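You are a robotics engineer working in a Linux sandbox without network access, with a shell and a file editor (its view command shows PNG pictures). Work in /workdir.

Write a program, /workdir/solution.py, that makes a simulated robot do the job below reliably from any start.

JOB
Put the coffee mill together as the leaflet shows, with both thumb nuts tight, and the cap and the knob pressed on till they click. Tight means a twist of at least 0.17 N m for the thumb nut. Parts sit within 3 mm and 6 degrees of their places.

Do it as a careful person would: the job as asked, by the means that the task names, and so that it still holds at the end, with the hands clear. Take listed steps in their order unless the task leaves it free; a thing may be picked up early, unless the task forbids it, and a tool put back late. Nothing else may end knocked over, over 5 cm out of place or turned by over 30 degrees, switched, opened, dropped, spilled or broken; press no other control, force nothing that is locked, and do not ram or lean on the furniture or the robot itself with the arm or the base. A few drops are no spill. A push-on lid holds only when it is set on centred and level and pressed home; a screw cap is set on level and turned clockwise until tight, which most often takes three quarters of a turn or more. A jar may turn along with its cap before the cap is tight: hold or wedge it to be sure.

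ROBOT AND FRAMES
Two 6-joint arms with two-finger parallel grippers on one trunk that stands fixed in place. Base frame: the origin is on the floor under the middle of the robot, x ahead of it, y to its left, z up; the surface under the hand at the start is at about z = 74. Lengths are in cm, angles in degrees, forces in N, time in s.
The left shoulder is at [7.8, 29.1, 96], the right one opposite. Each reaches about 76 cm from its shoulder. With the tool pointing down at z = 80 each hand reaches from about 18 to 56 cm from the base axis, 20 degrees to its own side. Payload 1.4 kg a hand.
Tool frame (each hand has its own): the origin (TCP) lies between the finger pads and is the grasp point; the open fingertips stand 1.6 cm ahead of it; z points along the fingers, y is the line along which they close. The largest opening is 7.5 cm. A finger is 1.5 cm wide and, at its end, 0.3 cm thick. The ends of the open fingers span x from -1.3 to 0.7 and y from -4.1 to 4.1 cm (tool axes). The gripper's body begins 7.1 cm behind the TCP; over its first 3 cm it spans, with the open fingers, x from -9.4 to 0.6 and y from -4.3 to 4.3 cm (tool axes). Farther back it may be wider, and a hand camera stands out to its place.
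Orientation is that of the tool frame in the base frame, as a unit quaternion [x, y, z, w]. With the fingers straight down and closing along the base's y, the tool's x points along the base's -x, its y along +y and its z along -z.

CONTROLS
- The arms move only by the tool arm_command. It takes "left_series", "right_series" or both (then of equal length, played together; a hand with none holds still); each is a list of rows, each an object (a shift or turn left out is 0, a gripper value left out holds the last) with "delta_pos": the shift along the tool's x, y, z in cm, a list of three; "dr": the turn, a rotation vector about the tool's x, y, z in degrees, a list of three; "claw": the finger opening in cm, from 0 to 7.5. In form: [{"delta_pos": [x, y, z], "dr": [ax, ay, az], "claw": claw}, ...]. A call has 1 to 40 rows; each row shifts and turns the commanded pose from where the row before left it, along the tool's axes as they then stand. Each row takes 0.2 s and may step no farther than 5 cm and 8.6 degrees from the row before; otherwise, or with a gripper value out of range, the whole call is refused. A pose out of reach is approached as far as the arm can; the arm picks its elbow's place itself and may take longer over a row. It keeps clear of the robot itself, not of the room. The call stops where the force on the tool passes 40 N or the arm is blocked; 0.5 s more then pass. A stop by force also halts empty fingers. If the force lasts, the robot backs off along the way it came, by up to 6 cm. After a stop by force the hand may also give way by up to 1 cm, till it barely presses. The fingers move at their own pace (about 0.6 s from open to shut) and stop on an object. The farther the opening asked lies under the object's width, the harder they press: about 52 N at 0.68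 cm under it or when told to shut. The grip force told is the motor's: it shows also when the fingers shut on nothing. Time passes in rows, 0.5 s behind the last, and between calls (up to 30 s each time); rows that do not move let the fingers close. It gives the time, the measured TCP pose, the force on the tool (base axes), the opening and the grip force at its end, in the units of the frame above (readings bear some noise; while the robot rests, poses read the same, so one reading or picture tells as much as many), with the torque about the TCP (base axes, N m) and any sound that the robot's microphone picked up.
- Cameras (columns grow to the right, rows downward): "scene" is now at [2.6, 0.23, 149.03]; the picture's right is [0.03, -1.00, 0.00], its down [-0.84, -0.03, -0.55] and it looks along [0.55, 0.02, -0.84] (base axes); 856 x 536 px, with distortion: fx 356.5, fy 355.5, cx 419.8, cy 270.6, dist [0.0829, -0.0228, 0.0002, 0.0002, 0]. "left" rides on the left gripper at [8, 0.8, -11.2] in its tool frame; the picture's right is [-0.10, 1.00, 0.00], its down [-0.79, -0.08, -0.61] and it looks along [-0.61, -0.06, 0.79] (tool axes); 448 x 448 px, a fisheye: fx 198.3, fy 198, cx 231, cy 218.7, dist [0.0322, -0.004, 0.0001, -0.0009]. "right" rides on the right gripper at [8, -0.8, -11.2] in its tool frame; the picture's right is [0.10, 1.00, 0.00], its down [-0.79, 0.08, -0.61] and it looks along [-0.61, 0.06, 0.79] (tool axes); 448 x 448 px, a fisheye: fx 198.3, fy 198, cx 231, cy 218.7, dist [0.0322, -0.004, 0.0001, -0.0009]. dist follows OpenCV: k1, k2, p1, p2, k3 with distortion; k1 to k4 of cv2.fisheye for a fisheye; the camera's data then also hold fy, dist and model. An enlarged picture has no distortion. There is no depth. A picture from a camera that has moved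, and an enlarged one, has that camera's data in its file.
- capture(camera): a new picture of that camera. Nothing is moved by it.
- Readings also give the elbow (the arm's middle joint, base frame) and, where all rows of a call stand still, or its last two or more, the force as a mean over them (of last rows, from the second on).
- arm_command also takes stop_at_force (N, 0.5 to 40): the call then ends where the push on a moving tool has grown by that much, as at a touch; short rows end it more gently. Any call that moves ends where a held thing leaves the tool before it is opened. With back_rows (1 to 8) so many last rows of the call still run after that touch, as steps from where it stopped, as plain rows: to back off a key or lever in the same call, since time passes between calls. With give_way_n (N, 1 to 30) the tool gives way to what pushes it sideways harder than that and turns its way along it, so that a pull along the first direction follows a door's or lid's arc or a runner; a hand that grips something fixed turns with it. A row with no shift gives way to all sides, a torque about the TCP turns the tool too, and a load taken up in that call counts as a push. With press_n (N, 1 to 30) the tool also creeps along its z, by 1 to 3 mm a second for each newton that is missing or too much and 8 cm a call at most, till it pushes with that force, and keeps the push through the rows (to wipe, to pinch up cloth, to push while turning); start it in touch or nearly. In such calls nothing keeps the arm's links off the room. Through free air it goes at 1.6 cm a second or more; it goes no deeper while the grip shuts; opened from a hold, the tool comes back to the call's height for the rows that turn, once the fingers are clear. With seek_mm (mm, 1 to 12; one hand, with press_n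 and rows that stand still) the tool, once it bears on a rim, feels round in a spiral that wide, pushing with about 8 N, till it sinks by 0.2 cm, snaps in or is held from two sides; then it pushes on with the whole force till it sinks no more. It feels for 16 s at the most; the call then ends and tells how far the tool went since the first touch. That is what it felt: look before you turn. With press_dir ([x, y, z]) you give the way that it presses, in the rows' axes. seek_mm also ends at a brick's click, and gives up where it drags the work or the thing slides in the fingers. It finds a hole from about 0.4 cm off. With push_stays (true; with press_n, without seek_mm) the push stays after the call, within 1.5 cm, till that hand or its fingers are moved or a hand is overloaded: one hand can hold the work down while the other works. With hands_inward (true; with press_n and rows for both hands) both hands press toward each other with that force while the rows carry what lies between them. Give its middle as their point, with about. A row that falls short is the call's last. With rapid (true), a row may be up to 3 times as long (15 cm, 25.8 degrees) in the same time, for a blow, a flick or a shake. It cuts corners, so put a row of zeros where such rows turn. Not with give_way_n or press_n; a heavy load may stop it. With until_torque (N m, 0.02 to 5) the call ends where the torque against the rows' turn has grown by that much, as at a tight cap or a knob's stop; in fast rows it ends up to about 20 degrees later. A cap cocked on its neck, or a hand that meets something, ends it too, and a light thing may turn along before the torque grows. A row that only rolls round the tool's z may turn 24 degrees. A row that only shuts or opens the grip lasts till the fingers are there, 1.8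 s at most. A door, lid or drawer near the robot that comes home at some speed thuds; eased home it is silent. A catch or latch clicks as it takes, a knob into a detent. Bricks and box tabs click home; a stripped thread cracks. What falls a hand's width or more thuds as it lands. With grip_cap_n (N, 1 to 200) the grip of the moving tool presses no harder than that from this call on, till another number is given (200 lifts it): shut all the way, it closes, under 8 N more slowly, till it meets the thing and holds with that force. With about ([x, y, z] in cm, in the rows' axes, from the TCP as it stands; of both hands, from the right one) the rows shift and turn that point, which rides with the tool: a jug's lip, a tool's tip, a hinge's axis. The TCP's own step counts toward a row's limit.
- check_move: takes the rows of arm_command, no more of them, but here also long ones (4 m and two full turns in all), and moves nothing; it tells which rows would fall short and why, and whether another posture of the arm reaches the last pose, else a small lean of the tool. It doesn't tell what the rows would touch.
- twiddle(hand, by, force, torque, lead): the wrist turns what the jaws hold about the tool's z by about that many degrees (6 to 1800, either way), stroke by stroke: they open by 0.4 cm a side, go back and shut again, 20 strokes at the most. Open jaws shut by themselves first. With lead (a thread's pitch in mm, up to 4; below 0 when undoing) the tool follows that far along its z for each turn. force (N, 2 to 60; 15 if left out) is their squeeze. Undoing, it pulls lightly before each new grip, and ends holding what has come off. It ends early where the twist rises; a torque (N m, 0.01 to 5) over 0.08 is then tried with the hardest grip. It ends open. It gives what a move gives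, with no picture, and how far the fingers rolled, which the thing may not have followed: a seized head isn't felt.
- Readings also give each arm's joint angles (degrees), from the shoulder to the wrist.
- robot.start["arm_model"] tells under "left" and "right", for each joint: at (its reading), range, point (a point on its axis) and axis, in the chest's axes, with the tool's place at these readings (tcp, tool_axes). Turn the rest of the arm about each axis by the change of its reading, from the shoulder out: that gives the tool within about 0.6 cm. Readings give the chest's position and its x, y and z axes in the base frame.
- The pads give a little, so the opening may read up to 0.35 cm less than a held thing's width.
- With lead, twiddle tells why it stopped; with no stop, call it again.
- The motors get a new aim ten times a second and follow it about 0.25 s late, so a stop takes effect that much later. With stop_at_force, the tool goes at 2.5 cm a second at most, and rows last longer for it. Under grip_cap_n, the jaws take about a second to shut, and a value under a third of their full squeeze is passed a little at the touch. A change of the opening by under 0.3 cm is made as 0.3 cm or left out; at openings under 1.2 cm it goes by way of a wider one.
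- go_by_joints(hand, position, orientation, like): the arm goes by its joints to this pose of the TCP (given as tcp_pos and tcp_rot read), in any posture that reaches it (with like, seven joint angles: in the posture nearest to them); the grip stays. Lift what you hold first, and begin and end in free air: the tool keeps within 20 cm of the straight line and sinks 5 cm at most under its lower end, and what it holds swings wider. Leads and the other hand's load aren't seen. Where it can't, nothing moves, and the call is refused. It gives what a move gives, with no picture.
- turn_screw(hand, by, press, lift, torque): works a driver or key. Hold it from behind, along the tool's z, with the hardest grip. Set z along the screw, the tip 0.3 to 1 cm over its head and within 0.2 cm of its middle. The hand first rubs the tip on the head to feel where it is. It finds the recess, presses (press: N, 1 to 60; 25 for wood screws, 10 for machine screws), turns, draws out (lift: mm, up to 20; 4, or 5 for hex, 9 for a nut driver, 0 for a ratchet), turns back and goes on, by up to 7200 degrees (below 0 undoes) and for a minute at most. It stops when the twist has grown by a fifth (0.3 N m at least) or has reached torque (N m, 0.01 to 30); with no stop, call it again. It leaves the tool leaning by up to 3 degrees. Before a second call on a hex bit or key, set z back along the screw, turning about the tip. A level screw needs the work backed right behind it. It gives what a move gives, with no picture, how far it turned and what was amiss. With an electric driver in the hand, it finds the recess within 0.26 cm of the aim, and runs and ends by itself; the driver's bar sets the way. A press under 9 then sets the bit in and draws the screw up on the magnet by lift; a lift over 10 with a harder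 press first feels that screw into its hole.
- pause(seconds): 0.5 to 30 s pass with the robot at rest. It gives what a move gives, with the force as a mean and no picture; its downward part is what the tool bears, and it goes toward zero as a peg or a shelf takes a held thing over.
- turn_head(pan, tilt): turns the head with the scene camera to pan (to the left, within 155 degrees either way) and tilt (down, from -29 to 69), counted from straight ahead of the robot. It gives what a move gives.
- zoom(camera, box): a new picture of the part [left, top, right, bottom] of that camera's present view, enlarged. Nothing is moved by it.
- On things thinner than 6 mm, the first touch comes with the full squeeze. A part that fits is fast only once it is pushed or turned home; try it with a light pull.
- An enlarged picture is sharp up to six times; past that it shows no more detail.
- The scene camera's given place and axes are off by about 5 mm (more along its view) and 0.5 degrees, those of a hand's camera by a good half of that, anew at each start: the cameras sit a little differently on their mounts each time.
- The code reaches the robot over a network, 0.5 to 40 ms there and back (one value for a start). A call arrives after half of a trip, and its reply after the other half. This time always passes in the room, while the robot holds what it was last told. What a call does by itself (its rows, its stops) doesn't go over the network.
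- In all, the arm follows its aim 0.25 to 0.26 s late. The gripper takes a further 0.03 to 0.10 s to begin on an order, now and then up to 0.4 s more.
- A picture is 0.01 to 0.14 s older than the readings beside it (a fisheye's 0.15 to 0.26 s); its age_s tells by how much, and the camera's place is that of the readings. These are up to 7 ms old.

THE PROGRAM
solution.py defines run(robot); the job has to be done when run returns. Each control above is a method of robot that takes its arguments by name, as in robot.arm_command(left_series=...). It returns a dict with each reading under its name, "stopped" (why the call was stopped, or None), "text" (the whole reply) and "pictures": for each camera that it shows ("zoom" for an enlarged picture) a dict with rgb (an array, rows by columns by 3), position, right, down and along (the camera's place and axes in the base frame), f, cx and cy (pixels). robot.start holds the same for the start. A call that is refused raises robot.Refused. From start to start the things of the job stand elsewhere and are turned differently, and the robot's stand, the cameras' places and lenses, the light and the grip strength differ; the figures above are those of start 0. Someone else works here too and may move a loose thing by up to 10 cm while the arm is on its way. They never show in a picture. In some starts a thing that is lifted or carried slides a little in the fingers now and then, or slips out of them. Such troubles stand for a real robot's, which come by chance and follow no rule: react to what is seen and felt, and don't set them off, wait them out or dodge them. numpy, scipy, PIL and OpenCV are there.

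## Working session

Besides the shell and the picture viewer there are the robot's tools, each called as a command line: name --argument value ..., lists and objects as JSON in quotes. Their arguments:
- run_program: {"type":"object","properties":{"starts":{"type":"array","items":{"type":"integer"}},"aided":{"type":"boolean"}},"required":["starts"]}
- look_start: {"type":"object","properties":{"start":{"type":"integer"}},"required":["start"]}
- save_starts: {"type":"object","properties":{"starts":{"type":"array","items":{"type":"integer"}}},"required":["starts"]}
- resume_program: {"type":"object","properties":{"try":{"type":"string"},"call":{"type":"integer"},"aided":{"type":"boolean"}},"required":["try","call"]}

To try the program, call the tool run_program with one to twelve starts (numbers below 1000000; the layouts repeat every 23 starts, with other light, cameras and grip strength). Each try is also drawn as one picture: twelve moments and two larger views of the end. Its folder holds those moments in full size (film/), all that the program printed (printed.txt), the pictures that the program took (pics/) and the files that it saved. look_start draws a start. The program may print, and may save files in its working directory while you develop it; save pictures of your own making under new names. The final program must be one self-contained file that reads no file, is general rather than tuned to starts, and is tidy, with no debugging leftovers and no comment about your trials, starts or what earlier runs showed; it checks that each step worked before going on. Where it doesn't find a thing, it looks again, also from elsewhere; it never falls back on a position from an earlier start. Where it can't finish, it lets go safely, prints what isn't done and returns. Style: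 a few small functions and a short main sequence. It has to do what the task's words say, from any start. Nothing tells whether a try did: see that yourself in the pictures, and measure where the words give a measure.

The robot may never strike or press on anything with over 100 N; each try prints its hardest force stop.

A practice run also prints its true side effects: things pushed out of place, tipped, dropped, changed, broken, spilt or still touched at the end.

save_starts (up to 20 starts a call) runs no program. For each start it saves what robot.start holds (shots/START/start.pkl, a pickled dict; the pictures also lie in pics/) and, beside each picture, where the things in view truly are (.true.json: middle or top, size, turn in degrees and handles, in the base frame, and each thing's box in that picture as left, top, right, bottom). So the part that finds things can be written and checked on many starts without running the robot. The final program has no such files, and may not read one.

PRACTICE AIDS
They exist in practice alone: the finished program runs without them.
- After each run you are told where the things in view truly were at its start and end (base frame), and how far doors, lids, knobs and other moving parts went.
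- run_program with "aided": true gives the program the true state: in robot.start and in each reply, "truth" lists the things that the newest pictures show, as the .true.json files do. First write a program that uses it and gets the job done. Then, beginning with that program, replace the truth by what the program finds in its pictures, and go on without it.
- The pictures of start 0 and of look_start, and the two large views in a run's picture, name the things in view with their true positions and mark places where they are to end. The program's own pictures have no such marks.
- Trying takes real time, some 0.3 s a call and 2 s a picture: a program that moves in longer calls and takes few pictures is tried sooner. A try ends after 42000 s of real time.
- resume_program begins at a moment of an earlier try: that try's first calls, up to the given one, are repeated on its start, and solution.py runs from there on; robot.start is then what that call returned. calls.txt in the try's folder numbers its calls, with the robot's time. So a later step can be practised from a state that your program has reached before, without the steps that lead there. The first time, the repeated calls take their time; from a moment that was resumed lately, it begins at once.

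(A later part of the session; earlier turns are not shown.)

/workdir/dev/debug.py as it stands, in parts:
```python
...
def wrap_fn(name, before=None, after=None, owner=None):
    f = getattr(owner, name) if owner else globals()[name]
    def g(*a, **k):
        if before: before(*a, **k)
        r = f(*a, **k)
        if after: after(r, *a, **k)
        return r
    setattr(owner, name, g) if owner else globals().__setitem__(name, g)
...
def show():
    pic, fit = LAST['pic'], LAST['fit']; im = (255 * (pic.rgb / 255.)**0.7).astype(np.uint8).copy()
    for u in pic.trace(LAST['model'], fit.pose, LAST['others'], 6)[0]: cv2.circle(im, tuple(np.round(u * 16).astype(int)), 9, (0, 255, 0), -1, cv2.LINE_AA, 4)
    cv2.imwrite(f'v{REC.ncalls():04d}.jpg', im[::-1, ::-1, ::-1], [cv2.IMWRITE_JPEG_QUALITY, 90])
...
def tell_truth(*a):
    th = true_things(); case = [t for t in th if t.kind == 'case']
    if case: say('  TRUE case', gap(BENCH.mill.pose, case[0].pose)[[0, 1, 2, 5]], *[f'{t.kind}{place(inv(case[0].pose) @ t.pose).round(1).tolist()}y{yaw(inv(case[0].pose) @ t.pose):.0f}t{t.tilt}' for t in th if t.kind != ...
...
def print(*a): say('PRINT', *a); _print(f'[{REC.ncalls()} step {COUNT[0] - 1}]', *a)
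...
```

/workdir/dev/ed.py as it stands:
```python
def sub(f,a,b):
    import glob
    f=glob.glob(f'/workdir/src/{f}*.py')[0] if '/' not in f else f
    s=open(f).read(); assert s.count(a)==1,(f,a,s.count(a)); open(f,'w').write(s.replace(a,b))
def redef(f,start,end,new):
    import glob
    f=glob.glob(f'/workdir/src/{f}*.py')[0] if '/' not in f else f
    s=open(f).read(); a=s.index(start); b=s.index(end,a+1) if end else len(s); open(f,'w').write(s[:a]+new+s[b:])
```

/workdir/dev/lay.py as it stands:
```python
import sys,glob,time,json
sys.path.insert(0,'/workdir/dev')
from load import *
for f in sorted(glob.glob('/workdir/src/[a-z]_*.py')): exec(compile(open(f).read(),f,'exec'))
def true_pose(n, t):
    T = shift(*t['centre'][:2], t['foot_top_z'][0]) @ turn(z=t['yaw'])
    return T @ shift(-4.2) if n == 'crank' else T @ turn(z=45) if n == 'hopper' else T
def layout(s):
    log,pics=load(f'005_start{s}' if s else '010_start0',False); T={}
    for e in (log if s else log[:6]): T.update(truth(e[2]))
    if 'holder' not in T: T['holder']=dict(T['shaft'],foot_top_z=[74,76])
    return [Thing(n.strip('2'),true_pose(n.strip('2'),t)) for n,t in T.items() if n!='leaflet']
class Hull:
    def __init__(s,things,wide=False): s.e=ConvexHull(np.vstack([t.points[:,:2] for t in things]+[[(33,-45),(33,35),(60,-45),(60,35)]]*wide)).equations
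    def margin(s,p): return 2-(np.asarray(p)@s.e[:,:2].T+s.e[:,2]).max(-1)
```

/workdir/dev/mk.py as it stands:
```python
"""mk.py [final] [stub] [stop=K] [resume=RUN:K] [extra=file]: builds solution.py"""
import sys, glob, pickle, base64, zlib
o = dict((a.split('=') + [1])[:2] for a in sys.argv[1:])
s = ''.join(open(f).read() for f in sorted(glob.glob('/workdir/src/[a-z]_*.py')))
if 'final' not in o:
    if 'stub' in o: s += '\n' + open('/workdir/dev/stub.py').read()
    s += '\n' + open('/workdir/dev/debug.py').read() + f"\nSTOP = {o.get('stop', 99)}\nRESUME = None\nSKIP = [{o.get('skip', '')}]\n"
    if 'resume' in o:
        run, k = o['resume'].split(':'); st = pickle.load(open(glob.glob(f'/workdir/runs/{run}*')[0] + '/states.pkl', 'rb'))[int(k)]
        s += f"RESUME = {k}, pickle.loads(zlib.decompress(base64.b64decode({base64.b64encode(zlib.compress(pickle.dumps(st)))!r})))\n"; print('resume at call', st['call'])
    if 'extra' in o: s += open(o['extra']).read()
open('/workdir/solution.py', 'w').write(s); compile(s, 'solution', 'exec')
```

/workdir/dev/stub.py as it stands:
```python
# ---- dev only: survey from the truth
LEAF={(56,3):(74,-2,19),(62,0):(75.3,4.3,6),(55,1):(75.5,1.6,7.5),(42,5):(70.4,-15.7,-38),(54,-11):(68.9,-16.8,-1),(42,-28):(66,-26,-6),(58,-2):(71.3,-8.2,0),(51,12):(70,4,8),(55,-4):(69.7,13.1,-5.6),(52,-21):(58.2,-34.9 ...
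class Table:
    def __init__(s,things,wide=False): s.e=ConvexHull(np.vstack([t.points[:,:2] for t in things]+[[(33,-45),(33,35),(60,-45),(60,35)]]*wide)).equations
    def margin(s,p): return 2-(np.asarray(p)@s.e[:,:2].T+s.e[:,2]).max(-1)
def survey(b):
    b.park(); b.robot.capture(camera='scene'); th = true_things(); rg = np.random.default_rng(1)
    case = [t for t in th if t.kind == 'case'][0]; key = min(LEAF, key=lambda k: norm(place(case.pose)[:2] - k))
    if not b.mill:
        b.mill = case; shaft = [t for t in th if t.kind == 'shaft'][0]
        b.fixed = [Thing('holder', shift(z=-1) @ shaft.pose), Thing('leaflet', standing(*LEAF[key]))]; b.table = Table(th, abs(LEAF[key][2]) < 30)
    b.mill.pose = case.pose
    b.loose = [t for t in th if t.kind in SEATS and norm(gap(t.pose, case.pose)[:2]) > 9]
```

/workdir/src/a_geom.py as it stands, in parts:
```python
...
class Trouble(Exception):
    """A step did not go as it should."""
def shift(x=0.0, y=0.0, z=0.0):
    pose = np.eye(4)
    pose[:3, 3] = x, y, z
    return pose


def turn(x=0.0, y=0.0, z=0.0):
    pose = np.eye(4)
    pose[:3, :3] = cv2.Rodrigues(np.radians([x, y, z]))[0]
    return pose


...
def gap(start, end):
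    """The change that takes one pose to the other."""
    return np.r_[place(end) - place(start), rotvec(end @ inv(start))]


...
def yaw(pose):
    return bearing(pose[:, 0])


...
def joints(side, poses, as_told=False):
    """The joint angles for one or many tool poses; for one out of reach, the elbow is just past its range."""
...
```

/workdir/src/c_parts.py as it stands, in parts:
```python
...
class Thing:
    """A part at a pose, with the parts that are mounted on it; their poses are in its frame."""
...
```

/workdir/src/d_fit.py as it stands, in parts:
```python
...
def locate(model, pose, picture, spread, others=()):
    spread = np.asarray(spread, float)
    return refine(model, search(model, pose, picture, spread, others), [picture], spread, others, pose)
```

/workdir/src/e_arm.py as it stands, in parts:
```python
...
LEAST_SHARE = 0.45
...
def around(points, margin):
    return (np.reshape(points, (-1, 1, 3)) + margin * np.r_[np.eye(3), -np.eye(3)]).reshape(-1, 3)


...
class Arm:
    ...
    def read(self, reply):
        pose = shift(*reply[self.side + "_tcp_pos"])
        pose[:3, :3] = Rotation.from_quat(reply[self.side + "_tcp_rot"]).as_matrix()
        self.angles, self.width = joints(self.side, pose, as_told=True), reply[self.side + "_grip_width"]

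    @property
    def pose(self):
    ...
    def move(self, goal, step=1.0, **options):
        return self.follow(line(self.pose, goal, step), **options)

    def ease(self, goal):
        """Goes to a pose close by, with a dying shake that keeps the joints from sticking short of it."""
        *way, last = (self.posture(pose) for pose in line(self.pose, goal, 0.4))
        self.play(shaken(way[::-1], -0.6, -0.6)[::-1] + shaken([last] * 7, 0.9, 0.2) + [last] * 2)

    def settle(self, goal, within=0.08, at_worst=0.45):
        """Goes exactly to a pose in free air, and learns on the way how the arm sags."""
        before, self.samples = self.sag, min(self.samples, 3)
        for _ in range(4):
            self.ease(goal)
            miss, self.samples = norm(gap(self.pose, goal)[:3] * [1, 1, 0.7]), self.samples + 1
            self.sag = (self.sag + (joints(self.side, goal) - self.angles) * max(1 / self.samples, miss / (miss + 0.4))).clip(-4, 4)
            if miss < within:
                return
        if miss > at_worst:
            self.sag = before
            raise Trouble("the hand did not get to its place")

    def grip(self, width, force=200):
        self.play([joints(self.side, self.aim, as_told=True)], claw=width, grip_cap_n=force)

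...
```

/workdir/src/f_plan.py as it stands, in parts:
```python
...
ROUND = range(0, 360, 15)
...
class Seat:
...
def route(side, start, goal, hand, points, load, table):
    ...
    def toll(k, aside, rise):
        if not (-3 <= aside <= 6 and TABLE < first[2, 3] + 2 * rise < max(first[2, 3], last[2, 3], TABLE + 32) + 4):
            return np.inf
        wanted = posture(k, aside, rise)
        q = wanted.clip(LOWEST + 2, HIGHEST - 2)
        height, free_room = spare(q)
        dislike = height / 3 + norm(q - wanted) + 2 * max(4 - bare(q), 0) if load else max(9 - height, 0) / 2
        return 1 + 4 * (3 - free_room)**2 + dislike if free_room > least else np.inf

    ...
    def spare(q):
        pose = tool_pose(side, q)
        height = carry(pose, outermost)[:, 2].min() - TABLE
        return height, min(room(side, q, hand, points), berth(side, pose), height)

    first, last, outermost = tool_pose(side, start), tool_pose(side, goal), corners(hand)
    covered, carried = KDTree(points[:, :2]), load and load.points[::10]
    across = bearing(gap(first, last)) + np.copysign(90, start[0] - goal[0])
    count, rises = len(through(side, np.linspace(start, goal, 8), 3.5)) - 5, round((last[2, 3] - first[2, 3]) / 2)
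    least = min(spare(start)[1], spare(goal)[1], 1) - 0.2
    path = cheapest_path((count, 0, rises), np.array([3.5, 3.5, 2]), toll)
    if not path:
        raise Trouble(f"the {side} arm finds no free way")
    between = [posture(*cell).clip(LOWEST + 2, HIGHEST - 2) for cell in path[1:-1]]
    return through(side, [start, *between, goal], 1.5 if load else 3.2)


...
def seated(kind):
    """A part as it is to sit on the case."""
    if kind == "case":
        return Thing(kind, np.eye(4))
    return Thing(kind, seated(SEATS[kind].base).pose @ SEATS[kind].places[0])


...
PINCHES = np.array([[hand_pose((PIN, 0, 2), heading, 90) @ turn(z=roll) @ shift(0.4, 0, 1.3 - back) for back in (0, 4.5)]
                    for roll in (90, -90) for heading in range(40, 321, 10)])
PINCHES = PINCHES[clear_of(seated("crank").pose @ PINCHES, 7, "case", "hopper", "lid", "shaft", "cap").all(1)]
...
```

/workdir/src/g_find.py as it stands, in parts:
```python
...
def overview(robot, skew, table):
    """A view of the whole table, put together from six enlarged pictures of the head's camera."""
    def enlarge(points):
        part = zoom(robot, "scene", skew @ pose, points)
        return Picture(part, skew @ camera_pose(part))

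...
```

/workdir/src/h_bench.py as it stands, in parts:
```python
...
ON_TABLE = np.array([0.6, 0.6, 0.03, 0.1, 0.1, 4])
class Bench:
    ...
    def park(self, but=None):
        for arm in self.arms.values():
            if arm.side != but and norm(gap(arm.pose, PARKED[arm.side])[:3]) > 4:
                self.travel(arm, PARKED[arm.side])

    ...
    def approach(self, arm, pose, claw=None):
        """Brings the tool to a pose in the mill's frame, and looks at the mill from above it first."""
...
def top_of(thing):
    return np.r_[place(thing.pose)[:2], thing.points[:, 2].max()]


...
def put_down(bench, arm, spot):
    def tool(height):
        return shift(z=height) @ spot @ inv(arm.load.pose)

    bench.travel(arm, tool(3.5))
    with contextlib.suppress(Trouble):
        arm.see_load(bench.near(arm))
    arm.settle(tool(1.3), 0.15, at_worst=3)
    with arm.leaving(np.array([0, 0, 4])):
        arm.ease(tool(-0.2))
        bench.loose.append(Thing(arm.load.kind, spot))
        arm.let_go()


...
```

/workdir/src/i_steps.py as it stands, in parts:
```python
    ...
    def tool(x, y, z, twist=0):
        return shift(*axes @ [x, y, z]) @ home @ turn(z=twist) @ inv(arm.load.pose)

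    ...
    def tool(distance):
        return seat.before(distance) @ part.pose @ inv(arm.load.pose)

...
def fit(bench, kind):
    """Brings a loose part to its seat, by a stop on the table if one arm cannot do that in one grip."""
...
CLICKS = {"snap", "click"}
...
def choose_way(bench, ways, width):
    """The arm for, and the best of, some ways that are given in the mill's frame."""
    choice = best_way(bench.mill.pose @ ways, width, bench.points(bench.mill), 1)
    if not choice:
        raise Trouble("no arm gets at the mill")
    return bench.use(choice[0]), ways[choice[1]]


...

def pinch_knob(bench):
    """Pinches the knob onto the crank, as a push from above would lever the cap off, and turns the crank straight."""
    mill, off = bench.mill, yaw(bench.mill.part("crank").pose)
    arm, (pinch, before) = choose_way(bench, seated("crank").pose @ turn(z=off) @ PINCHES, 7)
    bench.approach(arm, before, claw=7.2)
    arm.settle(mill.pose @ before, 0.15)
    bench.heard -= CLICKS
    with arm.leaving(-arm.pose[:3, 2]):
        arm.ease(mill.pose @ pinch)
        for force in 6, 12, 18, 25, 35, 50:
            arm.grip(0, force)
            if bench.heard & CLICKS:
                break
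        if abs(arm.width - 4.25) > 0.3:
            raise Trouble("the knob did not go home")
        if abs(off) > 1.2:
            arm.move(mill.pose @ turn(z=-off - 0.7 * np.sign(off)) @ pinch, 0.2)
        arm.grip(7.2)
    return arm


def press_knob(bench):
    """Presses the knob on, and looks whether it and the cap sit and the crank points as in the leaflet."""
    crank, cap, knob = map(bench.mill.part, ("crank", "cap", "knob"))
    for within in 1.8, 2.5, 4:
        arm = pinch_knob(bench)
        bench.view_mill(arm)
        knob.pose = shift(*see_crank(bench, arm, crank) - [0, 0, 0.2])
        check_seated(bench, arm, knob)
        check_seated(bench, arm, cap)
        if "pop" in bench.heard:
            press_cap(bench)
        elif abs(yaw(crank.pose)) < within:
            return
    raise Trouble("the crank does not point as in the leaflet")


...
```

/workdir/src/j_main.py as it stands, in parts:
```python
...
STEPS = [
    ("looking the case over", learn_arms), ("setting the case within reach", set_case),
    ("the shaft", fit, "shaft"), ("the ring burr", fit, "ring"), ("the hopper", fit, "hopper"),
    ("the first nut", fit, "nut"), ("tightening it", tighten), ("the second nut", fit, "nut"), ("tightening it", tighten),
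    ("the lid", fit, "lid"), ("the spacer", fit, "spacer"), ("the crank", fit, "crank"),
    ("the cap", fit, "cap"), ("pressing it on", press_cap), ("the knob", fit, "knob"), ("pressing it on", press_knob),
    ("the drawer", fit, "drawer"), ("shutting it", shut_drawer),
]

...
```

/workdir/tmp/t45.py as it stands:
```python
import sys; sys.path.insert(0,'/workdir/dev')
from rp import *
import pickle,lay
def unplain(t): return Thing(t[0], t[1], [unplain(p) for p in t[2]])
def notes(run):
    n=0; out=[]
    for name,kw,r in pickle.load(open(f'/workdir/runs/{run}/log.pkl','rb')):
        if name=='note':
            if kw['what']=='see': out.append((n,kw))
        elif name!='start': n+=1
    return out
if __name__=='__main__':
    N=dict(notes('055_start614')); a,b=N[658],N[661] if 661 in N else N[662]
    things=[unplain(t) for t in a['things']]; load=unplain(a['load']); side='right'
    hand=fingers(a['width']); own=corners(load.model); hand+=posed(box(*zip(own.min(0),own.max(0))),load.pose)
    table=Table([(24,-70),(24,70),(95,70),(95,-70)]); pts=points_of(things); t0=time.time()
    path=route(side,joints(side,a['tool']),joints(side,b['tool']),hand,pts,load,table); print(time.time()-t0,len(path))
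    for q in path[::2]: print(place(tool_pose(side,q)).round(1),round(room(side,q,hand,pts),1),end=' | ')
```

```bash
cd /workdir; cat src/g_find.py; cat dev/ed.py dev/rp.py
```

```text
# ---------------------------------------------------------------- finding things on the table


def overview(robot, skew, table):
    """A view of the whole table, put together from six enlarged pictures of the head's camera."""
    def enlarge(points):
        part = zoom(robot, "scene", skew @ pose, points)
        return Picture(part, skew @ camera_pose(part))

    robot.turn_head(pan=0, tilt=58)
    pose = camera_pose(robot.capture(camera="scene")["pictures"]["scene"])
    whole = {"rgb": np.zeros((840, 2020, 3), np.uint8), "f": 1000, "cx": 1010, "cy": 430}
    for x, y in itertools.product((-0.66, 0.66, 0), (-0.21, 0.19)):
        tile = zoom(robot, "scene", pose, carry(pose, [[x, y - 0.235, 1], [x, y + 0.235, 1]]))
        warp = lens_matrix(whole) @ (inv(pose) @ camera_pose(tile))[:3, :3] @ inv(lens_matrix(tile))
        cv2.warpPerspective(tile["rgb"], warp, (2020, 840), whole["rgb"], borderMode=cv2.BORDER_TRANSPARENT)
    return View(Picture(whole, skew @ pose), enlarge, table)


def lens_matrix(data):
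    return np.array([[data["f"], 0, data["cx"]], [0, data["f"], data["cy"]], [0, 0, 1]])


def silhouette(picture, shapes, low=(0, 0), size=None):
    """The pixels that the shapes cover, in the whole picture or in a part of it."""
    canvas = np.zeros((picture.size if size is None else size)[::-1], np.uint8)
    for shape, pose in shapes:
        for piece in shape.pieces:
            pixels = 8 * (picture.pixels(carry(pose, piece)) - low)
            cv2.fillConvexPoly(canvas, cv2.convexHull(pixels.astype(np.int32)), 1, shift=3)
    return canvas


def disc(radius):
    return cv2.getStructuringElement(cv2.MORPH_ELLIPSE, (2 * radius + 1,) * 2)


def opened(mask, radius):
    return cv2.morphologyEx(np.uint8(mask), cv2.MORPH_OPEN, disc(radius))


def closed(mask, radius):
    return cv2.morphologyEx(np.uint8(mask), cv2.MORPH_CLOSE, disc(radius))


class Table:
    """The table's top: the smallest rectangle around some points on it."""

    def __init__(self, points):
        rectangle = cv2.minAreaRect(np.float32(points))
        self.size, self.sides = np.sort(rectangle[1]), ConvexHull(cv2.boxPoints(rectangle)).equations

    def margin(self, spots):
        return -(np.asarray(spots) @ self.sides[:, :2].T + self.sides[:, 2]).max(-1)


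def find_table(spots, ahead, plain, off_colour):
    """The top of the table's size that the plain regions ahead make up. Sunlight may tint a part of it."""
    def within(limit):
        regions = cv2.connectedComponents(opened(plain & (off_colour < limit), 5))[1]
        sizes = np.bincount(regions[ahead], minlength=2)[1:]
        return Table(spots[np.isin(regions, 1 + np.flatnonzero(sizes >= 0.15 * sizes.max()))])

    return min(map(within, (0.08, 0.11, 0.14, 0.18, 0.23, 0.3)), key=lambda table: norm(table.size - TABLE_SIZE))


TINTS = {"case": (0.53, 0.3, -0.7), "lid": (0.56, 0.35, -0.8), "drawer": (0.3, 0.36, -0.45), "holder": (0.22, 0.35, -0.2),
         "knob": (0.22, 0.35, 0), "hopper": (0.36, 0.78, -0.85), "nut": (0.37, 0.82, -0.9), "cap": (0.3, 0.7, -0.75),
         "ring": (0.02, 0, -1.1), "crank": (0.02, 0, -1.35), "shaft": (0.04, 0, -0.7), "spacer": (0.06, 0.1, -0.4),
         "leaflet": (0, 0, 0.3)}  # against the table, as logarithms: red over green, green over blue, and brightness
FOUND = 0.48  # the least rating
TURNS = {"case": range(0, 90, 8), "holder": range(0, 90, 10), "hopper": range(0, 180, 8), "crank": range(0, 360, 8),
         "drawer": range(0, 360, 10), "leaflet": range(-70, 71, 10)}


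class View:
    """A picture of the table, with masks of the coloured things, the grey things and the print on it."""

    def __init__(self, picture, enlarge, table=None):
        self.picture, self.enlarge, self.hidden = picture, enlarge, []
        self.tints = np.log(picture.smooth + 5) @ np.float32([[1, 0, 1 / 3], [-1, 1, 1 / 3], [0, -1, 1 / 3]])
        spots = picture.on_level(np.moveaxis(np.indices(picture.size[::-1])[::-1], 0, -1), TABLE)[..., :2]
        ahead, warmth, light = (np.abs(spots - [48, 0]) < [22, 40]).all(-1), self.tints[..., :2].sum(-1), self.tints[..., 2]
        plain = (steps(light, 0.8) < 0.018) & (steps(warmth, 2) < 0.012)
        warmth -= np.median(warmth[ahead & plain & (warmth < 0.6)])
        self.table = table or find_table(spots, ahead, plain, np.abs(cv2.blur(warmth, (7, 7))))
        self.open = np.float32(self.table.margin(spots[::4, ::4]) > -1.5).repeat(4, 0).repeat(4, 1) * (spots[..., 0] > STAND_FRONT + 1.6)
        dark, coloured = cv2.morphologyEx(light, cv2.MORPH_CLOSE, np.ones((70, 70))) - light > 0.9, warmth > 0.42
        grey = closed(dark | (steps(light, 0.8) > 0.04), 4) & ~coloured
        self.masks = {kind: coloured if tint[0] > 0.1 else grey for kind, tint in TINTS.items()}
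        self.masks["leaflet"] = (steps(light, 0.8) > 0.025) | coloured

    def marks(self, kind):
        """For each pixel: 1 if it may show such a thing, -1 if not, and 0 if it is hidden or off the table."""
        mask = opened(closed(self.masks[kind] * self.open, 30), 50) if kind == "leaflet" else self.masks[kind]
        return np.where(mask, self.open, -self.open)

    def hide(self, shapes):
        self.open *= 1 - cv2.dilate(silhouette(self.picture, shapes), disc(3))
        self.hidden += shapes

    def stencil(self, thing):
        """Where a thing's box begins in the picture, the pixels of it that the thing covers, and a band around them."""
        pixels = self.picture.pixels(corners(thing.shapes)).clip(-200, self.picture.size + 50)
        low, high = np.array([pixels.min(0) - 12, pixels.max(0) + 12], int)
        away = cv2.distanceTransform(1 - silhouette(self.picture, thing.shapes, low, high - low), cv2.DIST_L2, 3)
        return low, away == 0, (away > 2) & (away < 11)

    def match(self, thing, marks, reach):
        """Shifts a thing within a reach (pixels) to where its shape suits the marks best, and gives the score."""
        low, inside, band = self.stencil(thing)
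        weights = np.float32(inside - band * min(1.0, inside.sum() / (band.sum() + 1)))
        scores = cv2.matchTemplate(cut(marks, low - reach, np.add(inside.shape[::-1], 2 * reach)), weights, cv2.TM_CCORR)
        middle = corners(thing.shapes).mean(0)
        moved = self.picture.on_level(self.picture.pixels(middle) + cv2.minMaxLoc(scores)[3] - reach, middle[2])
        thing.pose = shift(*moved - middle) @ thing.pose
        return scores.max() / min(inside.sum() + 1, 30000)

    def rate(self, thing):
        """Fits a thing to the edges, and tells how well (up to 1) its edges, its shape and its colour agree."""
        marks = self.marks(thing.kind)
        self.match(thing, marks, 10)
        spread = [1, 1, 0.1, 1, 1, 3] if thing.kind == "leaflet" else [0.3, 0.3, 0.02, 0.1, 0.1, 5]
        fit = locate(thing.model, thing.pose, self.picture, spread, self.hidden)
        thing.pose = fit.pose
        low, inside, band = self.stencil(thing)
        tints, shown, marks = (cut(image, low, inside.shape[::-1]) for image in (self.tints, self.open, marks))
        own, beside = inside & (shown > 0), band & (marks < 0)
        if own.sum() <= 0.3 * inside.sum() or not beside.any():
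            return 0
        off = np.median(tints[own], axis=0) - np.median(tints[beside], axis=0) - TINTS[thing.kind]
        shape = (marks[inside].mean() - marks[band].mean()) / 2 * (inside.sum() / own.sum())**0.5
        return (fit.share + shape) / 2 - np.sum((off * [1.6, 0.8, 0.25])**2)

    def candidates(self, kind, rest):
        """Rated things of a kind, at rest in one way, from the patches of marks that look most like that."""
        def good_turns(spot, size=(0, 0)):
            things = [Thing(kind, standing(*spot[:2], angle) @ rest) for angle in turns]
            reach = np.maximum(size, max(self.stencil(things[0])[1].shape)) // 2
            return leading([(self.match(thing, marks, reach), thing) for thing in things], 1 if kind == "leaflet" else 0.2)

        marks, turns, found = self.marks(kind), ROUND if tilt(rest) else TURNS.get(kind, [0]), []
        for left, top, width, height, area in cv2.connectedComponentsWithStats(opened(marks > 0, 2))[2][1:]:
            spot = self.picture.on_level([left + width / 2, top + height / 2], TABLE + Thing(kind, rest).middle[2])
            if area > 0.15 * self.stencil(Thing(kind, standing(*spot[:2]) @ rest))[1].sum():
                found.append(good_turns(spot, [width, height])[0])
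        things = [thing for _, rough in leading(found, 0.6)[:6] for _, thing in good_turns(place(rough.pose @ inv(rest)))]
        return [(self.rate(thing), thing) for thing in things]

    def look_closer(self, kind, spots, spread, doubted, taken=()):
        """The part, at rest near one of the spots and off the points that are taken, that explains the most edges; or None."""
        def evidence(fit):
            thing, shown = Thing(kind, fit.pose), fit.count / (len(picture.trace(MODEL[kind], fit.pose, (), 4)[0]) + 1)
            if shown < 0.25 or len(close_to(thing.middle[None], np.reshape(taken, (-1, 3)), 0.6)):
                return 0
            doubt = 0.05 * len(spots)**0.65 + distrust(thing, doubted) / 3 + 0.7 * max(0.65 - shown, 0)
            return fit.count * (fit.share - LEAST_SHARE - doubt)

        lays = [turn(z=angle) @ rest for rest in rests(kind) for angle in ROUND[::2]]
        things = [Thing(kind, shift(*spot) @ lay) for spot in spots for lay in lays]
        picture = self.enlarge(around(np.vstack([corners(thing.shapes) for thing in things]), 1.5))
        best = max((locate(MODEL[kind], thing.pose, picture, [spread, spread, 0.02, 0.1, 0.1, 10], self.hidden) for thing in things), key=evidence)
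        leaning = locate(MODEL[kind], shift(z=0.4) @ best.pose, picture, [0.4, 0.4, 0.2, 7, 7, 4], self.hidden)
        best = leaning if leaning.share > max(best.share, LEAST_SHARE) + 0.15 else best
        return Thing(kind, best.pose) if evidence(best) > 0 else None


def leading(scored, within):
    """Those pairs of a score and a thing that come within so much of the best, the best first."""
    scored = sorted(scored, key=lambda pair: -pair[0])
    return [pair for pair in scored if pair[0] > scored[0][0] - within]


def cut(image, low, size):
    return cv2.warpAffine(image, np.c_[np.eye(2), -low], tuple(size))


def steps(image, blur):
    """How steeply an image changes at its sharp edges; soft shadows count for little."""
    steep = np.hypot(*np.gradient(cv2.GaussianBlur(image, (0, 0), blur)))
    return cv2.morphologyEx(steep, cv2.MORPH_TOPHAT, disc(int(3 + 2 * blur)))


def alike(thing, other):
    change = inv(thing.pose) @ other.pose
    turned_by = norm(rotvec(change)) if thing.kind in TURNS else tilt(change)
    return thing.kind == other.kind and norm(place(change)) < 1.2 and turned_by < 45


def overlap(thing, other):
    return KDTree(other.points).query(thing.points)[0].mean() < 1.2


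def distrust(thing, doubted):
    """What is taken off a thing's rating. The leaflet is given credit, as it is seldom seen whole."""
    return 0.03 * lying(thing) + 0.12 * sum(alike(thing, other) for other in doubted) - 0.1 * (thing.kind == "leaflet")


def find(view, kinds, fallen=False, known=(), doubted=()):
    """The best-rated things of these kinds in a view, which then hides them. Known things stay unless better ones show."""
    rated = [(score - distrust(thing, doubted), thing) for kind in sorted(set(kinds)) for rest in rests(kind, fallen)[:2]
             for score, thing in view.candidates(kind, rest)]
    found, checked, kinds = [], {kind: [] for kind in kinds}, list(kinds)
    for score, thing in leading(rated + [(FOUND + 0.12, thing) for thing in known], 1):
        if score < FOUND or thing.kind not in kinds or any(overlap(thing, other) for other in found + checked[thing.kind]):
            continue
        same = next((other for other in known if alike(thing, other)), None)
        if same:
            thing, same.pose = same, same.pose if askew(same) else thing.pose
        elif fallen:
            checked[thing.kind].append(thing)
            thing = view.look_closer(thing.kind, [(*place(thing.pose @ inv(rest_of(thing)))[:2], TABLE)], 0.5, doubted)
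        if thing:
            found.append(thing)
            kinds.remove(thing.kind)
            view.hide(thing.shapes)
    return found


def face_case(case, pictures):
    """Gives the case the quarter turn with which its edges and its yellow name plate suit the pictures best."""
    def support(angle, picture):
        fit = locate(case.model, case.pose @ turn(z=angle), picture, [0.5, 0.5, 0.5, 0.5, 0.5, 2])
        points = carry(fit.pose, [(x, -5.82, z) for x in np.linspace(-2, 2, 9) for z in (6.4, 5.6)])
        pixels = picture.pixels(points).astype(int)
        if len(in_sight(points, place(picture.pose), posed(case.model, fit.pose))) < len(points) or (pixels % picture.size != pixels).any():
            return fit.count * (fit.share - 0.4)
        plate, wood = np.median((np.log(picture.smooth[pixels[:, 1], pixels[:, 0]] + 5) @ [-1, 2, -1]).reshape(-1, 2), axis=0)
        return fit.count * (fit.share - 0.4 + np.clip(plate - wood - 0.35, -0.1, 0.3))

    case.pose = case.pose @ turn(z=max(ROUND[::6], key=lambda angle: sum(support(angle, picture) for picture in pictures)))


def sub(f,a,b):
    import glob
    f=glob.glob(f'/workdir/src/{f}*.py')[0] if '/' not in f else f
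    s=open(f).read(); assert s.count(a)==1,(f,a,s.count(a)); open(f,'w').write(s.replace(a,b))
def redef(f,start,end,new):
    import glob
    f=glob.glob(f'/workdir/src/{f}*.py')[0] if '/' not in f else f
    s=open(f).read(); a=s.index(start); b=s.index(end,a+1) if end else len(s); open(f,'w').write(s[:a]+new+s[b:])
# replay of saved pictures of an unaided run
import sys; sys.path.insert(0,'/workdir/dev')
from lay import *
import os
from PIL import Image
class Replay:
    def __init__(s,run,k):
        s.files=sorted(glob.glob(f'/workdir/runs/{run}/pics/*.png'),key=lambda f:int(os.path.basename(f).split('_')[0]))
        s.i=[int(os.path.basename(f).split('_')[0]) for f in s.files].index(k)
        s.start=dict(pictures={c:dict(json.load(open(f'/workdir/runs/{run}/pics/000_{c}.json')),rgb=np.array(Image.open(f'/workdir/runs/{run}/pics/000_{c}.png').convert('RGB'))) for c in ('scene','left','right')})
    def nxt(s):
        f=s.files[s.i]; s.i+=1; d=json.load(open(f[:-3]+'json')); d['rgb']=np.array(Image.open(f).convert('RGB')); return d
    def turn_head(s,**k): pass
    def capture(s,camera): return dict(pictures={camera:s.nxt()})
    def zoom(s,camera,box): return dict(pictures={'zoom':s.nxt()})
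def ov(run,k,table=None,skew=np.eye(4)):
    r=Replay(run,k); v=overview(r,skew,table); v.enlarge=lambda p:v.picture; return v
def draw(pic,things,f,box=None,sc=1):
    im=pic.rgb.copy()
    if box is not None: im=im[box[1]:box[3],box[0]:box[2]]
    im=cv2.resize(im,None,fx=sc,fy=sc,interpolation=cv2.INTER_CUBIC); o=np.array(box[:2]) if box is not None else 0
    for t in things:
        for p in pic.trace(t.model,t.pose,(),2)[0]:
            cv2.circle(im,tuple(((p-o+.5)*sc-.5).round().astype(int).tolist()),0,(0,255,0),-1)
    Image.fromarray(im).save(f)
```

```bash
cd /workdir; cp -r src old/src_v11; cat > tmp/e7.py <<'E'
import sys; sys.path.insert(0,'/workdir/dev')
from ed import *
sub('e_arm','''        self.angles, self.width = joints(self.side, pose, as_told=True), reply[self.side + "_grip_width"]
''','''        self.angles, self.width = joints(self.side, pose, as_told=True), reply[self.side + "_grip_width"]
        self.borne = reply[self.side + "_contact_force"][2] > 6  # the tool or its load stands on something
''')
sub('e_arm','''            miss, self.samples = norm(gap(self.pose, goal)[:3] * [1, 1, 0.7]), self.samples + 1
''','''            miss, self.samples = norm(gap(self.pose, goal)[:3] * [1, 1, 0.7]), self.samples + 1
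            if self.borne and miss > 0.5:
                break
''')
sub('h_bench','''        arm.ease(tool(-0.2))
''','''        if not arm.borne:  # a load that has slid down in the fingers lands early
            arm.ease(tool(-0.2))
''')
sub('f_plan','return 1 + 4 * (3 - free_room)**2','return 1 + 7 * (3 - free_room)**2')
sub('f_plan','spare(goal)[1], 1) - 0.2','spare(goal)[1], 1.4) - 0.2')
redef('i_steps','def pinch_knob','def press_knob','''def turn_crank(mill, angle):
    for part in mill.part("crank"), mill.part("knob"):
        part.pose = turn(z=angle) @ part.pose


def pinch_knob(bench):
    """Pinches the knob onto the crank, as a push from above would lever the cap off, and turns the crank towards straight."""
    mill, off = bench.mill, yaw(bench.mill.part("crank").pose)
    back, ways = -np.clip(off + 0.7 * np.sign(off), -25, 25), seated("crank").pose @ turn(z=off) @ PINCHES
    arm, (pinch, before, straighter, _) = choose_way(bench, np.hstack([ways, turn(z=back) @ ways]), 7)
    bench.approach(arm, before, claw=7.2)
    arm.settle(mill.pose @ before, 0.15)
    bench.heard -= CLICKS
    try:
        arm.ease(mill.pose @ pinch)
        for force in 6, 12, 18, 25, 35, 50:
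            arm.grip(0, force)
            if bench.heard & CLICKS:
                break
        if abs(arm.width - 4.25) > 0.3:
            raise Trouble("the knob did not go home")
        if abs(off) > 1.2:
            arm.move(mill.pose @ straighter, 0.2)
            turn_crank(mill, back)
    finally:
        arm.grip(7.2)
        arm.move(arm.pose @ shift(z=-5.5), 0.8)
    return arm


''')
open('/workdir/src/i_steps.py','a').write('''def check_crank(bench):
    """With the hands clear, looks all round the shaft for the crank, which any touch turns, and sets it straight again."""
    mill, crank, knob = bench.mill, bench.mill.part("crank"), bench.mill.part("knob")
    for _ in range(3):
        bench.park()
        picture = overview(bench.robot, bench.skew, bench.table).enlarge(around(top_of(mill) - [0, 0, 6], 14))
        body = Thing("case", mill.pose, [part for part in mill.parts if part not in (crank, knob)])
        body.pose = locate(body.model, body.pose, picture, ON_TABLE + [0, 0, 0.3, 0.2, 0.2, 0]).pose
        fits = [locate(crank.shapes + knob.shapes, body.pose @ turn(z=angle), picture, [0.1, 0.1, 0.1, 0.2, 0.2, 5], body.shapes)
                for angle in ROUND]
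        seen = max(fits, key=lambda fit: fit.share)
        if seen.share < LEAST_SHARE:
            raise Trouble("the crank is not in sight")
        turn_crank(mill, yaw(inv(body.pose) @ seen.pose))
        if abs(yaw(crank.pose)) < 4:
            return
        press_knob(bench)
    raise Trouble("the crank does not stay as in the leaflet")


''')
sub('j_main','''("shutting it", shut_drawer),
''','''("shutting it", shut_drawer), ("checking the crank", check_crank),
''')
E
python tmp/e7.py; tail -c 1500 src/i_steps.py | head -30; python tmp/t45.py; sed -n 1,146p src/a_geom.py | grep -n "def \|^[A-Z_]* =" ; ls runs | tail -30
```

```text
4)
    arm.settle(mill.pose @ before, 0.15)
    with arm.leaving(carry(turn(z=yaw(mill.pose)), (0, -0.5, 0.3))):
        arm.ease(mill.pose @ shift(y=0.5) @ shut)
        arm.play(shaken([arm.posture(arm.pose, 4 * mill.pose[:3, 1])] * 8, 0.8, 0))
        drawer.pose = shift(0, SHUT, drawer.pose[2, 3])
    bench.approach(arm, shift(z=9) @ before, claw=6)
    check_seated(bench, arm, drawer)


def check_crank(bench):
    """With the hands clear, looks all round the shaft for the crank, which any touch turns, and sets it straight again."""
    mill, crank, knob = bench.mill, bench.mill.part("crank"), bench.mill.part("knob")
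    for _ in range(3):
        bench.park()
        picture = overview(bench.robot, bench.skew, bench.table).enlarge(around(top_of(mill) - [0, 0, 6], 14))
        body = Thing("case", mill.pose, [part for part in mill.parts if part not in (crank, knob)])
        body.pose = locate(body.model, body.pose, picture, ON_TABLE + [0, 0, 0.3, 0.2, 0.2, 0]).pose
        fits = [locate(crank.shapes + knob.shapes, body.pose @ turn(z=angle), picture, [0.1, 0.1, 0.1, 0.2, 0.2, 5], body.shapes)
                for angle in ROUND]
        seen = max(fits, key=lambda fit: fit.share)
        if seen.share < LEAST_SHARE:
            raise Trouble("the crank is not in sight")
        turn_crank(mill, yaw(inv(body.pose) @ seen.pose))
        if abs(yaw(crank.pose)) < 4:
            return
        press_knob(bench)
    raise Trouble("the crank does not stay as in the leaflet")


5.603754281997681 72
[45.9 18.5 81.7] 1.3 | [45.9 18.5 83.2] 1.9 | [45.9 18.5 86.2] 2.9 | [46.3 17.7 88.4] 3.0 | [46.8 16.2 90. ] 3.0 | [46.9 15.9 92.4] 3.0 | [47.3 14.9 94.5] 3.0 | [48.3 13.2 95.9] 2.6 | [49.8 12.4 96.6] 2.7 | [51.2 11.5 97.3] 2.8 | [52.7 10.4 96.8] 2.3 | [54.5  8.9 95. ] 1.8 | [55.8  7.1 94.6] 3.0 | [56.6  5.2 95.3] 1.9 | [57.   3.3 95.1] 1.9 | [57.1  1.7 93.8] 2.3 | [57.2  0.  92.3] 3.0 | [57.3 -1.6 90.7] 3.0 | [57.2 -3.2 89.2] 3.0 | [57.2 -4.6 87.9] 3.0 | [57.1 -6.  87.5] 3.0 | [56.9 -7.3 87.5] 3.0 | [56.8 -8.5 87.5] 2.9 | [56.5 -9.6 87.6] 2.4 | [ 55.7 -10.3  88. ] 2.1 | [ 54.6 -10.8  88.7] 1.9 | [ 53.3 -11.3  89.2] 2.5 | [ 52.5 -12.2  89.5] 2.6 | [ 52.2 -13.4  89.5] 2.7 | [ 52.2 -14.6  89.4] 2.5 | [ 52.  -15.9  88.2] 2.5 | [ 51.1 -16.4  87. ] 2.7 | [ 50.1 -16.4  86.5] 2.4 | [ 49.  -16.5  86. ] 2.1 | [ 48.  -16.6  85.5] 1.9 | [ 47.8 -16.6  85.4] 1.8 | 31:def shift(x=0.0, y=0.0, z=0.0):
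37:def turn(x=0.0, y=0.0, z=0.0):
43:def place(pose):
47:def rotvec(pose):
51:def carry(pose, points):
55:def nudged(pose, change):
60:def gap(start, end):
65:def lever(arm):
70:def bearing(vector):
74:def yaw(pose):
78:def tilt(pose):
82:def standing(x, y, angle=0.0):
88:SHOULDER = {"left": np.array([6.0, 30.0, 96.0]), "right": np.array([6.0, -30.0, 96.0])}
90:WRIST_TO_TCP = shift(4.4, 0, 16.63)
92:ERRORS = {side: np.zeros(12) for side in SHOULDER}  # of the six joint readings and the shoulder's pose; learnt by looking
95:def footing(side, as_told):
101:def joint_frames(side, q, as_told=False):
111:def tool_pose(side, q, as_told=False):
115:def joints(side, poses, as_told=False):
130:def jacobian(side, q):
138:def hand_pose(point, heading, lean):
143:def outward(side, point):
048_start116
048_start117
048_start118
048_start119
048_start120
048_start121
048_start122
049_start507
049_start508
049_start509
049_start515
050_start13
050_start14
050_start15
050_start16
050_start17
051_start18
051_start19
051_start20
051_start21
051_start22
051_start38
055_start38
055_start601
055_start607
055_start614
055_start637
055_start644
055_start651
055_start652
```

```bash
cd /workdir
cat >> dev/debug.py <<'E'
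wrap_fn('turn_crank', after=lambda r, mill, angle: (print('turn_crank', sys._getframe(2).f_code.co_name, round(angle, 1), 'now', round(yaw(mill.part('crank').pose), 1)), tell_truth()))
wrap_fn('check_crank', after=lambda r, b: show())
STEPS[-1] = STEPS[-1][0], check_crank
E
python dev/mk.py; cd dev; timeout 550 python fake.py '[9]' '[0]' 2>&1 | tail -8 | cut -c1-250; cd ..; python dev/mk.py resume=055_start614:17
```

```text
              ~~~~~~~~^^^^^^^^^^^^^^^^^^^^^^^^^^^
  File "/workdir/src/e_arm.py", line 76, in play
    self.read(reply)
    ~~~~~~~~~^^^^^^^
  File "/workdir/src/e_arm.py", line 60, in read
    self.borne = reply[self.side + "_contact_force"][2] > 6  # the tool or its load stands on something
                 ~~~~~^^^^^^^^^^^^^^^^^^^^^^^^^^^^^^
KeyError: 'left_contact_force'
resume at call 682
```

```bash
cd /workdir; grep -n "wrist_torque" dev/fake.py | cut -c1-260
```

```text
29:        for d in SHOULDER: rep.update({d+'_tcp_pos':place(s.P[d]),d+'_tcp_rot':Rotation.from_matrix(s.P[d][:3,:3]).as_quat(),d+'_grip_width':s.w[d],d+'_wrist_torque':[0,0,.4*(s.strokes>2200)]})
```

resume_program --try "055_start614" --call 682 --aided true

```text
start 614: the program ran to its end; ended at 1743 s after 76 calls; force stops 0; side effects: none; picture: runs/056_start614/film.png
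truly, at the start (base frame, cm): coffee mill case middle [59.0, -6.8, 79.7], turned 49.0 degrees; burr shaft middle [56.7, -25.0, 81.7], turned -66.0 degrees; ring burr middle [37.7, -40.0, 75.4], turned -133.0 degrees; bean hopper middle [60.4, 16.6, 76.3], turned -101.0 degrees; hopper lid middle [57.2, 31.3, 74.8], turned 2.0 degrees; steel spacer middle [46.1, -49.4, 74.5], turned 49.0 degrees; mill crank middle [51.4, -33.0, 75.0], turned -174.0 degrees; grounds drawer middle [43.8, 17.2, 76.2], turned -118.0 degrees; thumb nut middle [41.4, 34.3, 74.7], turned 102.0 degrees; thumb nut middle [32.4, 38.4, 74.7], turned -73.0 degrees; shaft cap middle [37.6, -12.7, 74.9], turned -9.0 degrees; crank knob middle [42.4, -3.9, 75.7], turned 49.0 degrees; shaft holder middle [56.7, -25.0, 75.0], turned -66.0 degrees
truly, at the end (base frame, cm): coffee mill case middle [41.4, 1.5, 79.7], turned 18.0 degrees; burr shaft middle [41.4, 1.5, 86.1], turned -73.0 degrees; ring burr middle [41.5, 1.5, 83.3], turned -12.0 degrees; bean hopper middle [41.4, 1.6, 86.0], turned -162.0 degrees; hopper lid middle [41.4, 1.6, 88.7], turned -40.0 degrees; steel spacer middle [41.4, 1.6, 90.1], turned 139.0 degrees; mill crank middle [45.5, 2.8, 91.4], turned 18.0 degrees; grounds drawer middle [42.1, -0.6, 77.4], turned 18.0 degrees; thumb nut middle [38.2, -4.8, 84.8], turned -37.0 degrees; thumb nut middle [44.7, 7.8, 84.8], turned 156.0 degrees; shaft cap middle [41.4, 1.6, 92.8], turned -22.0 degrees; crank knob middle [49.4, 4.1, 92.6], turned 82.0 degrees
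[705 step 18] turn_crank check_crank -46.2 now -46.2
[719 step 18] turn_crank pinch_knob 25.0 now -21.2
[741 step 18] turn_crank pinch_knob 21.7 now 0.7
[758 step 18] turn_crank check_crank -0.1 now 0.1
real 247 cpu 29 MB 353 feels 0
```

```bash
cd /workdir; sed -i "29s/d+'_wrist_torque'/d+'_contact_force':[0,0,0],d+'_wrist_torque'/" dev/fake.py; python dev/mk.py; cd dev; timeout 550 python fake.py '[9]' '[0]' 2>&1 | tail -8 | cut -c1-250; cd ..; python dev/mk.py
```

```text
    ~~~~^^^^^^^^^^^^^^^^^
  File "/workdir/src/i_steps.py", line 435, in check_crank
    picture = overview(bench.robot, bench.skew, bench.table).enlarge(around(top_of(mill) - [0, 0, 6], 14))
              ~~~~~~~~^^^^^^^^^^^^^^^^^^^^^^^^^^^^^^^^^^^^^^
  File "/workdir/src/g_find.py", line 10, in overview
    robot.turn_head(pan=0, tilt=58)
    ^^^^^^^^^^^^^^^
AttributeError: 'Fake' object has no attribute 'turn_head'
```

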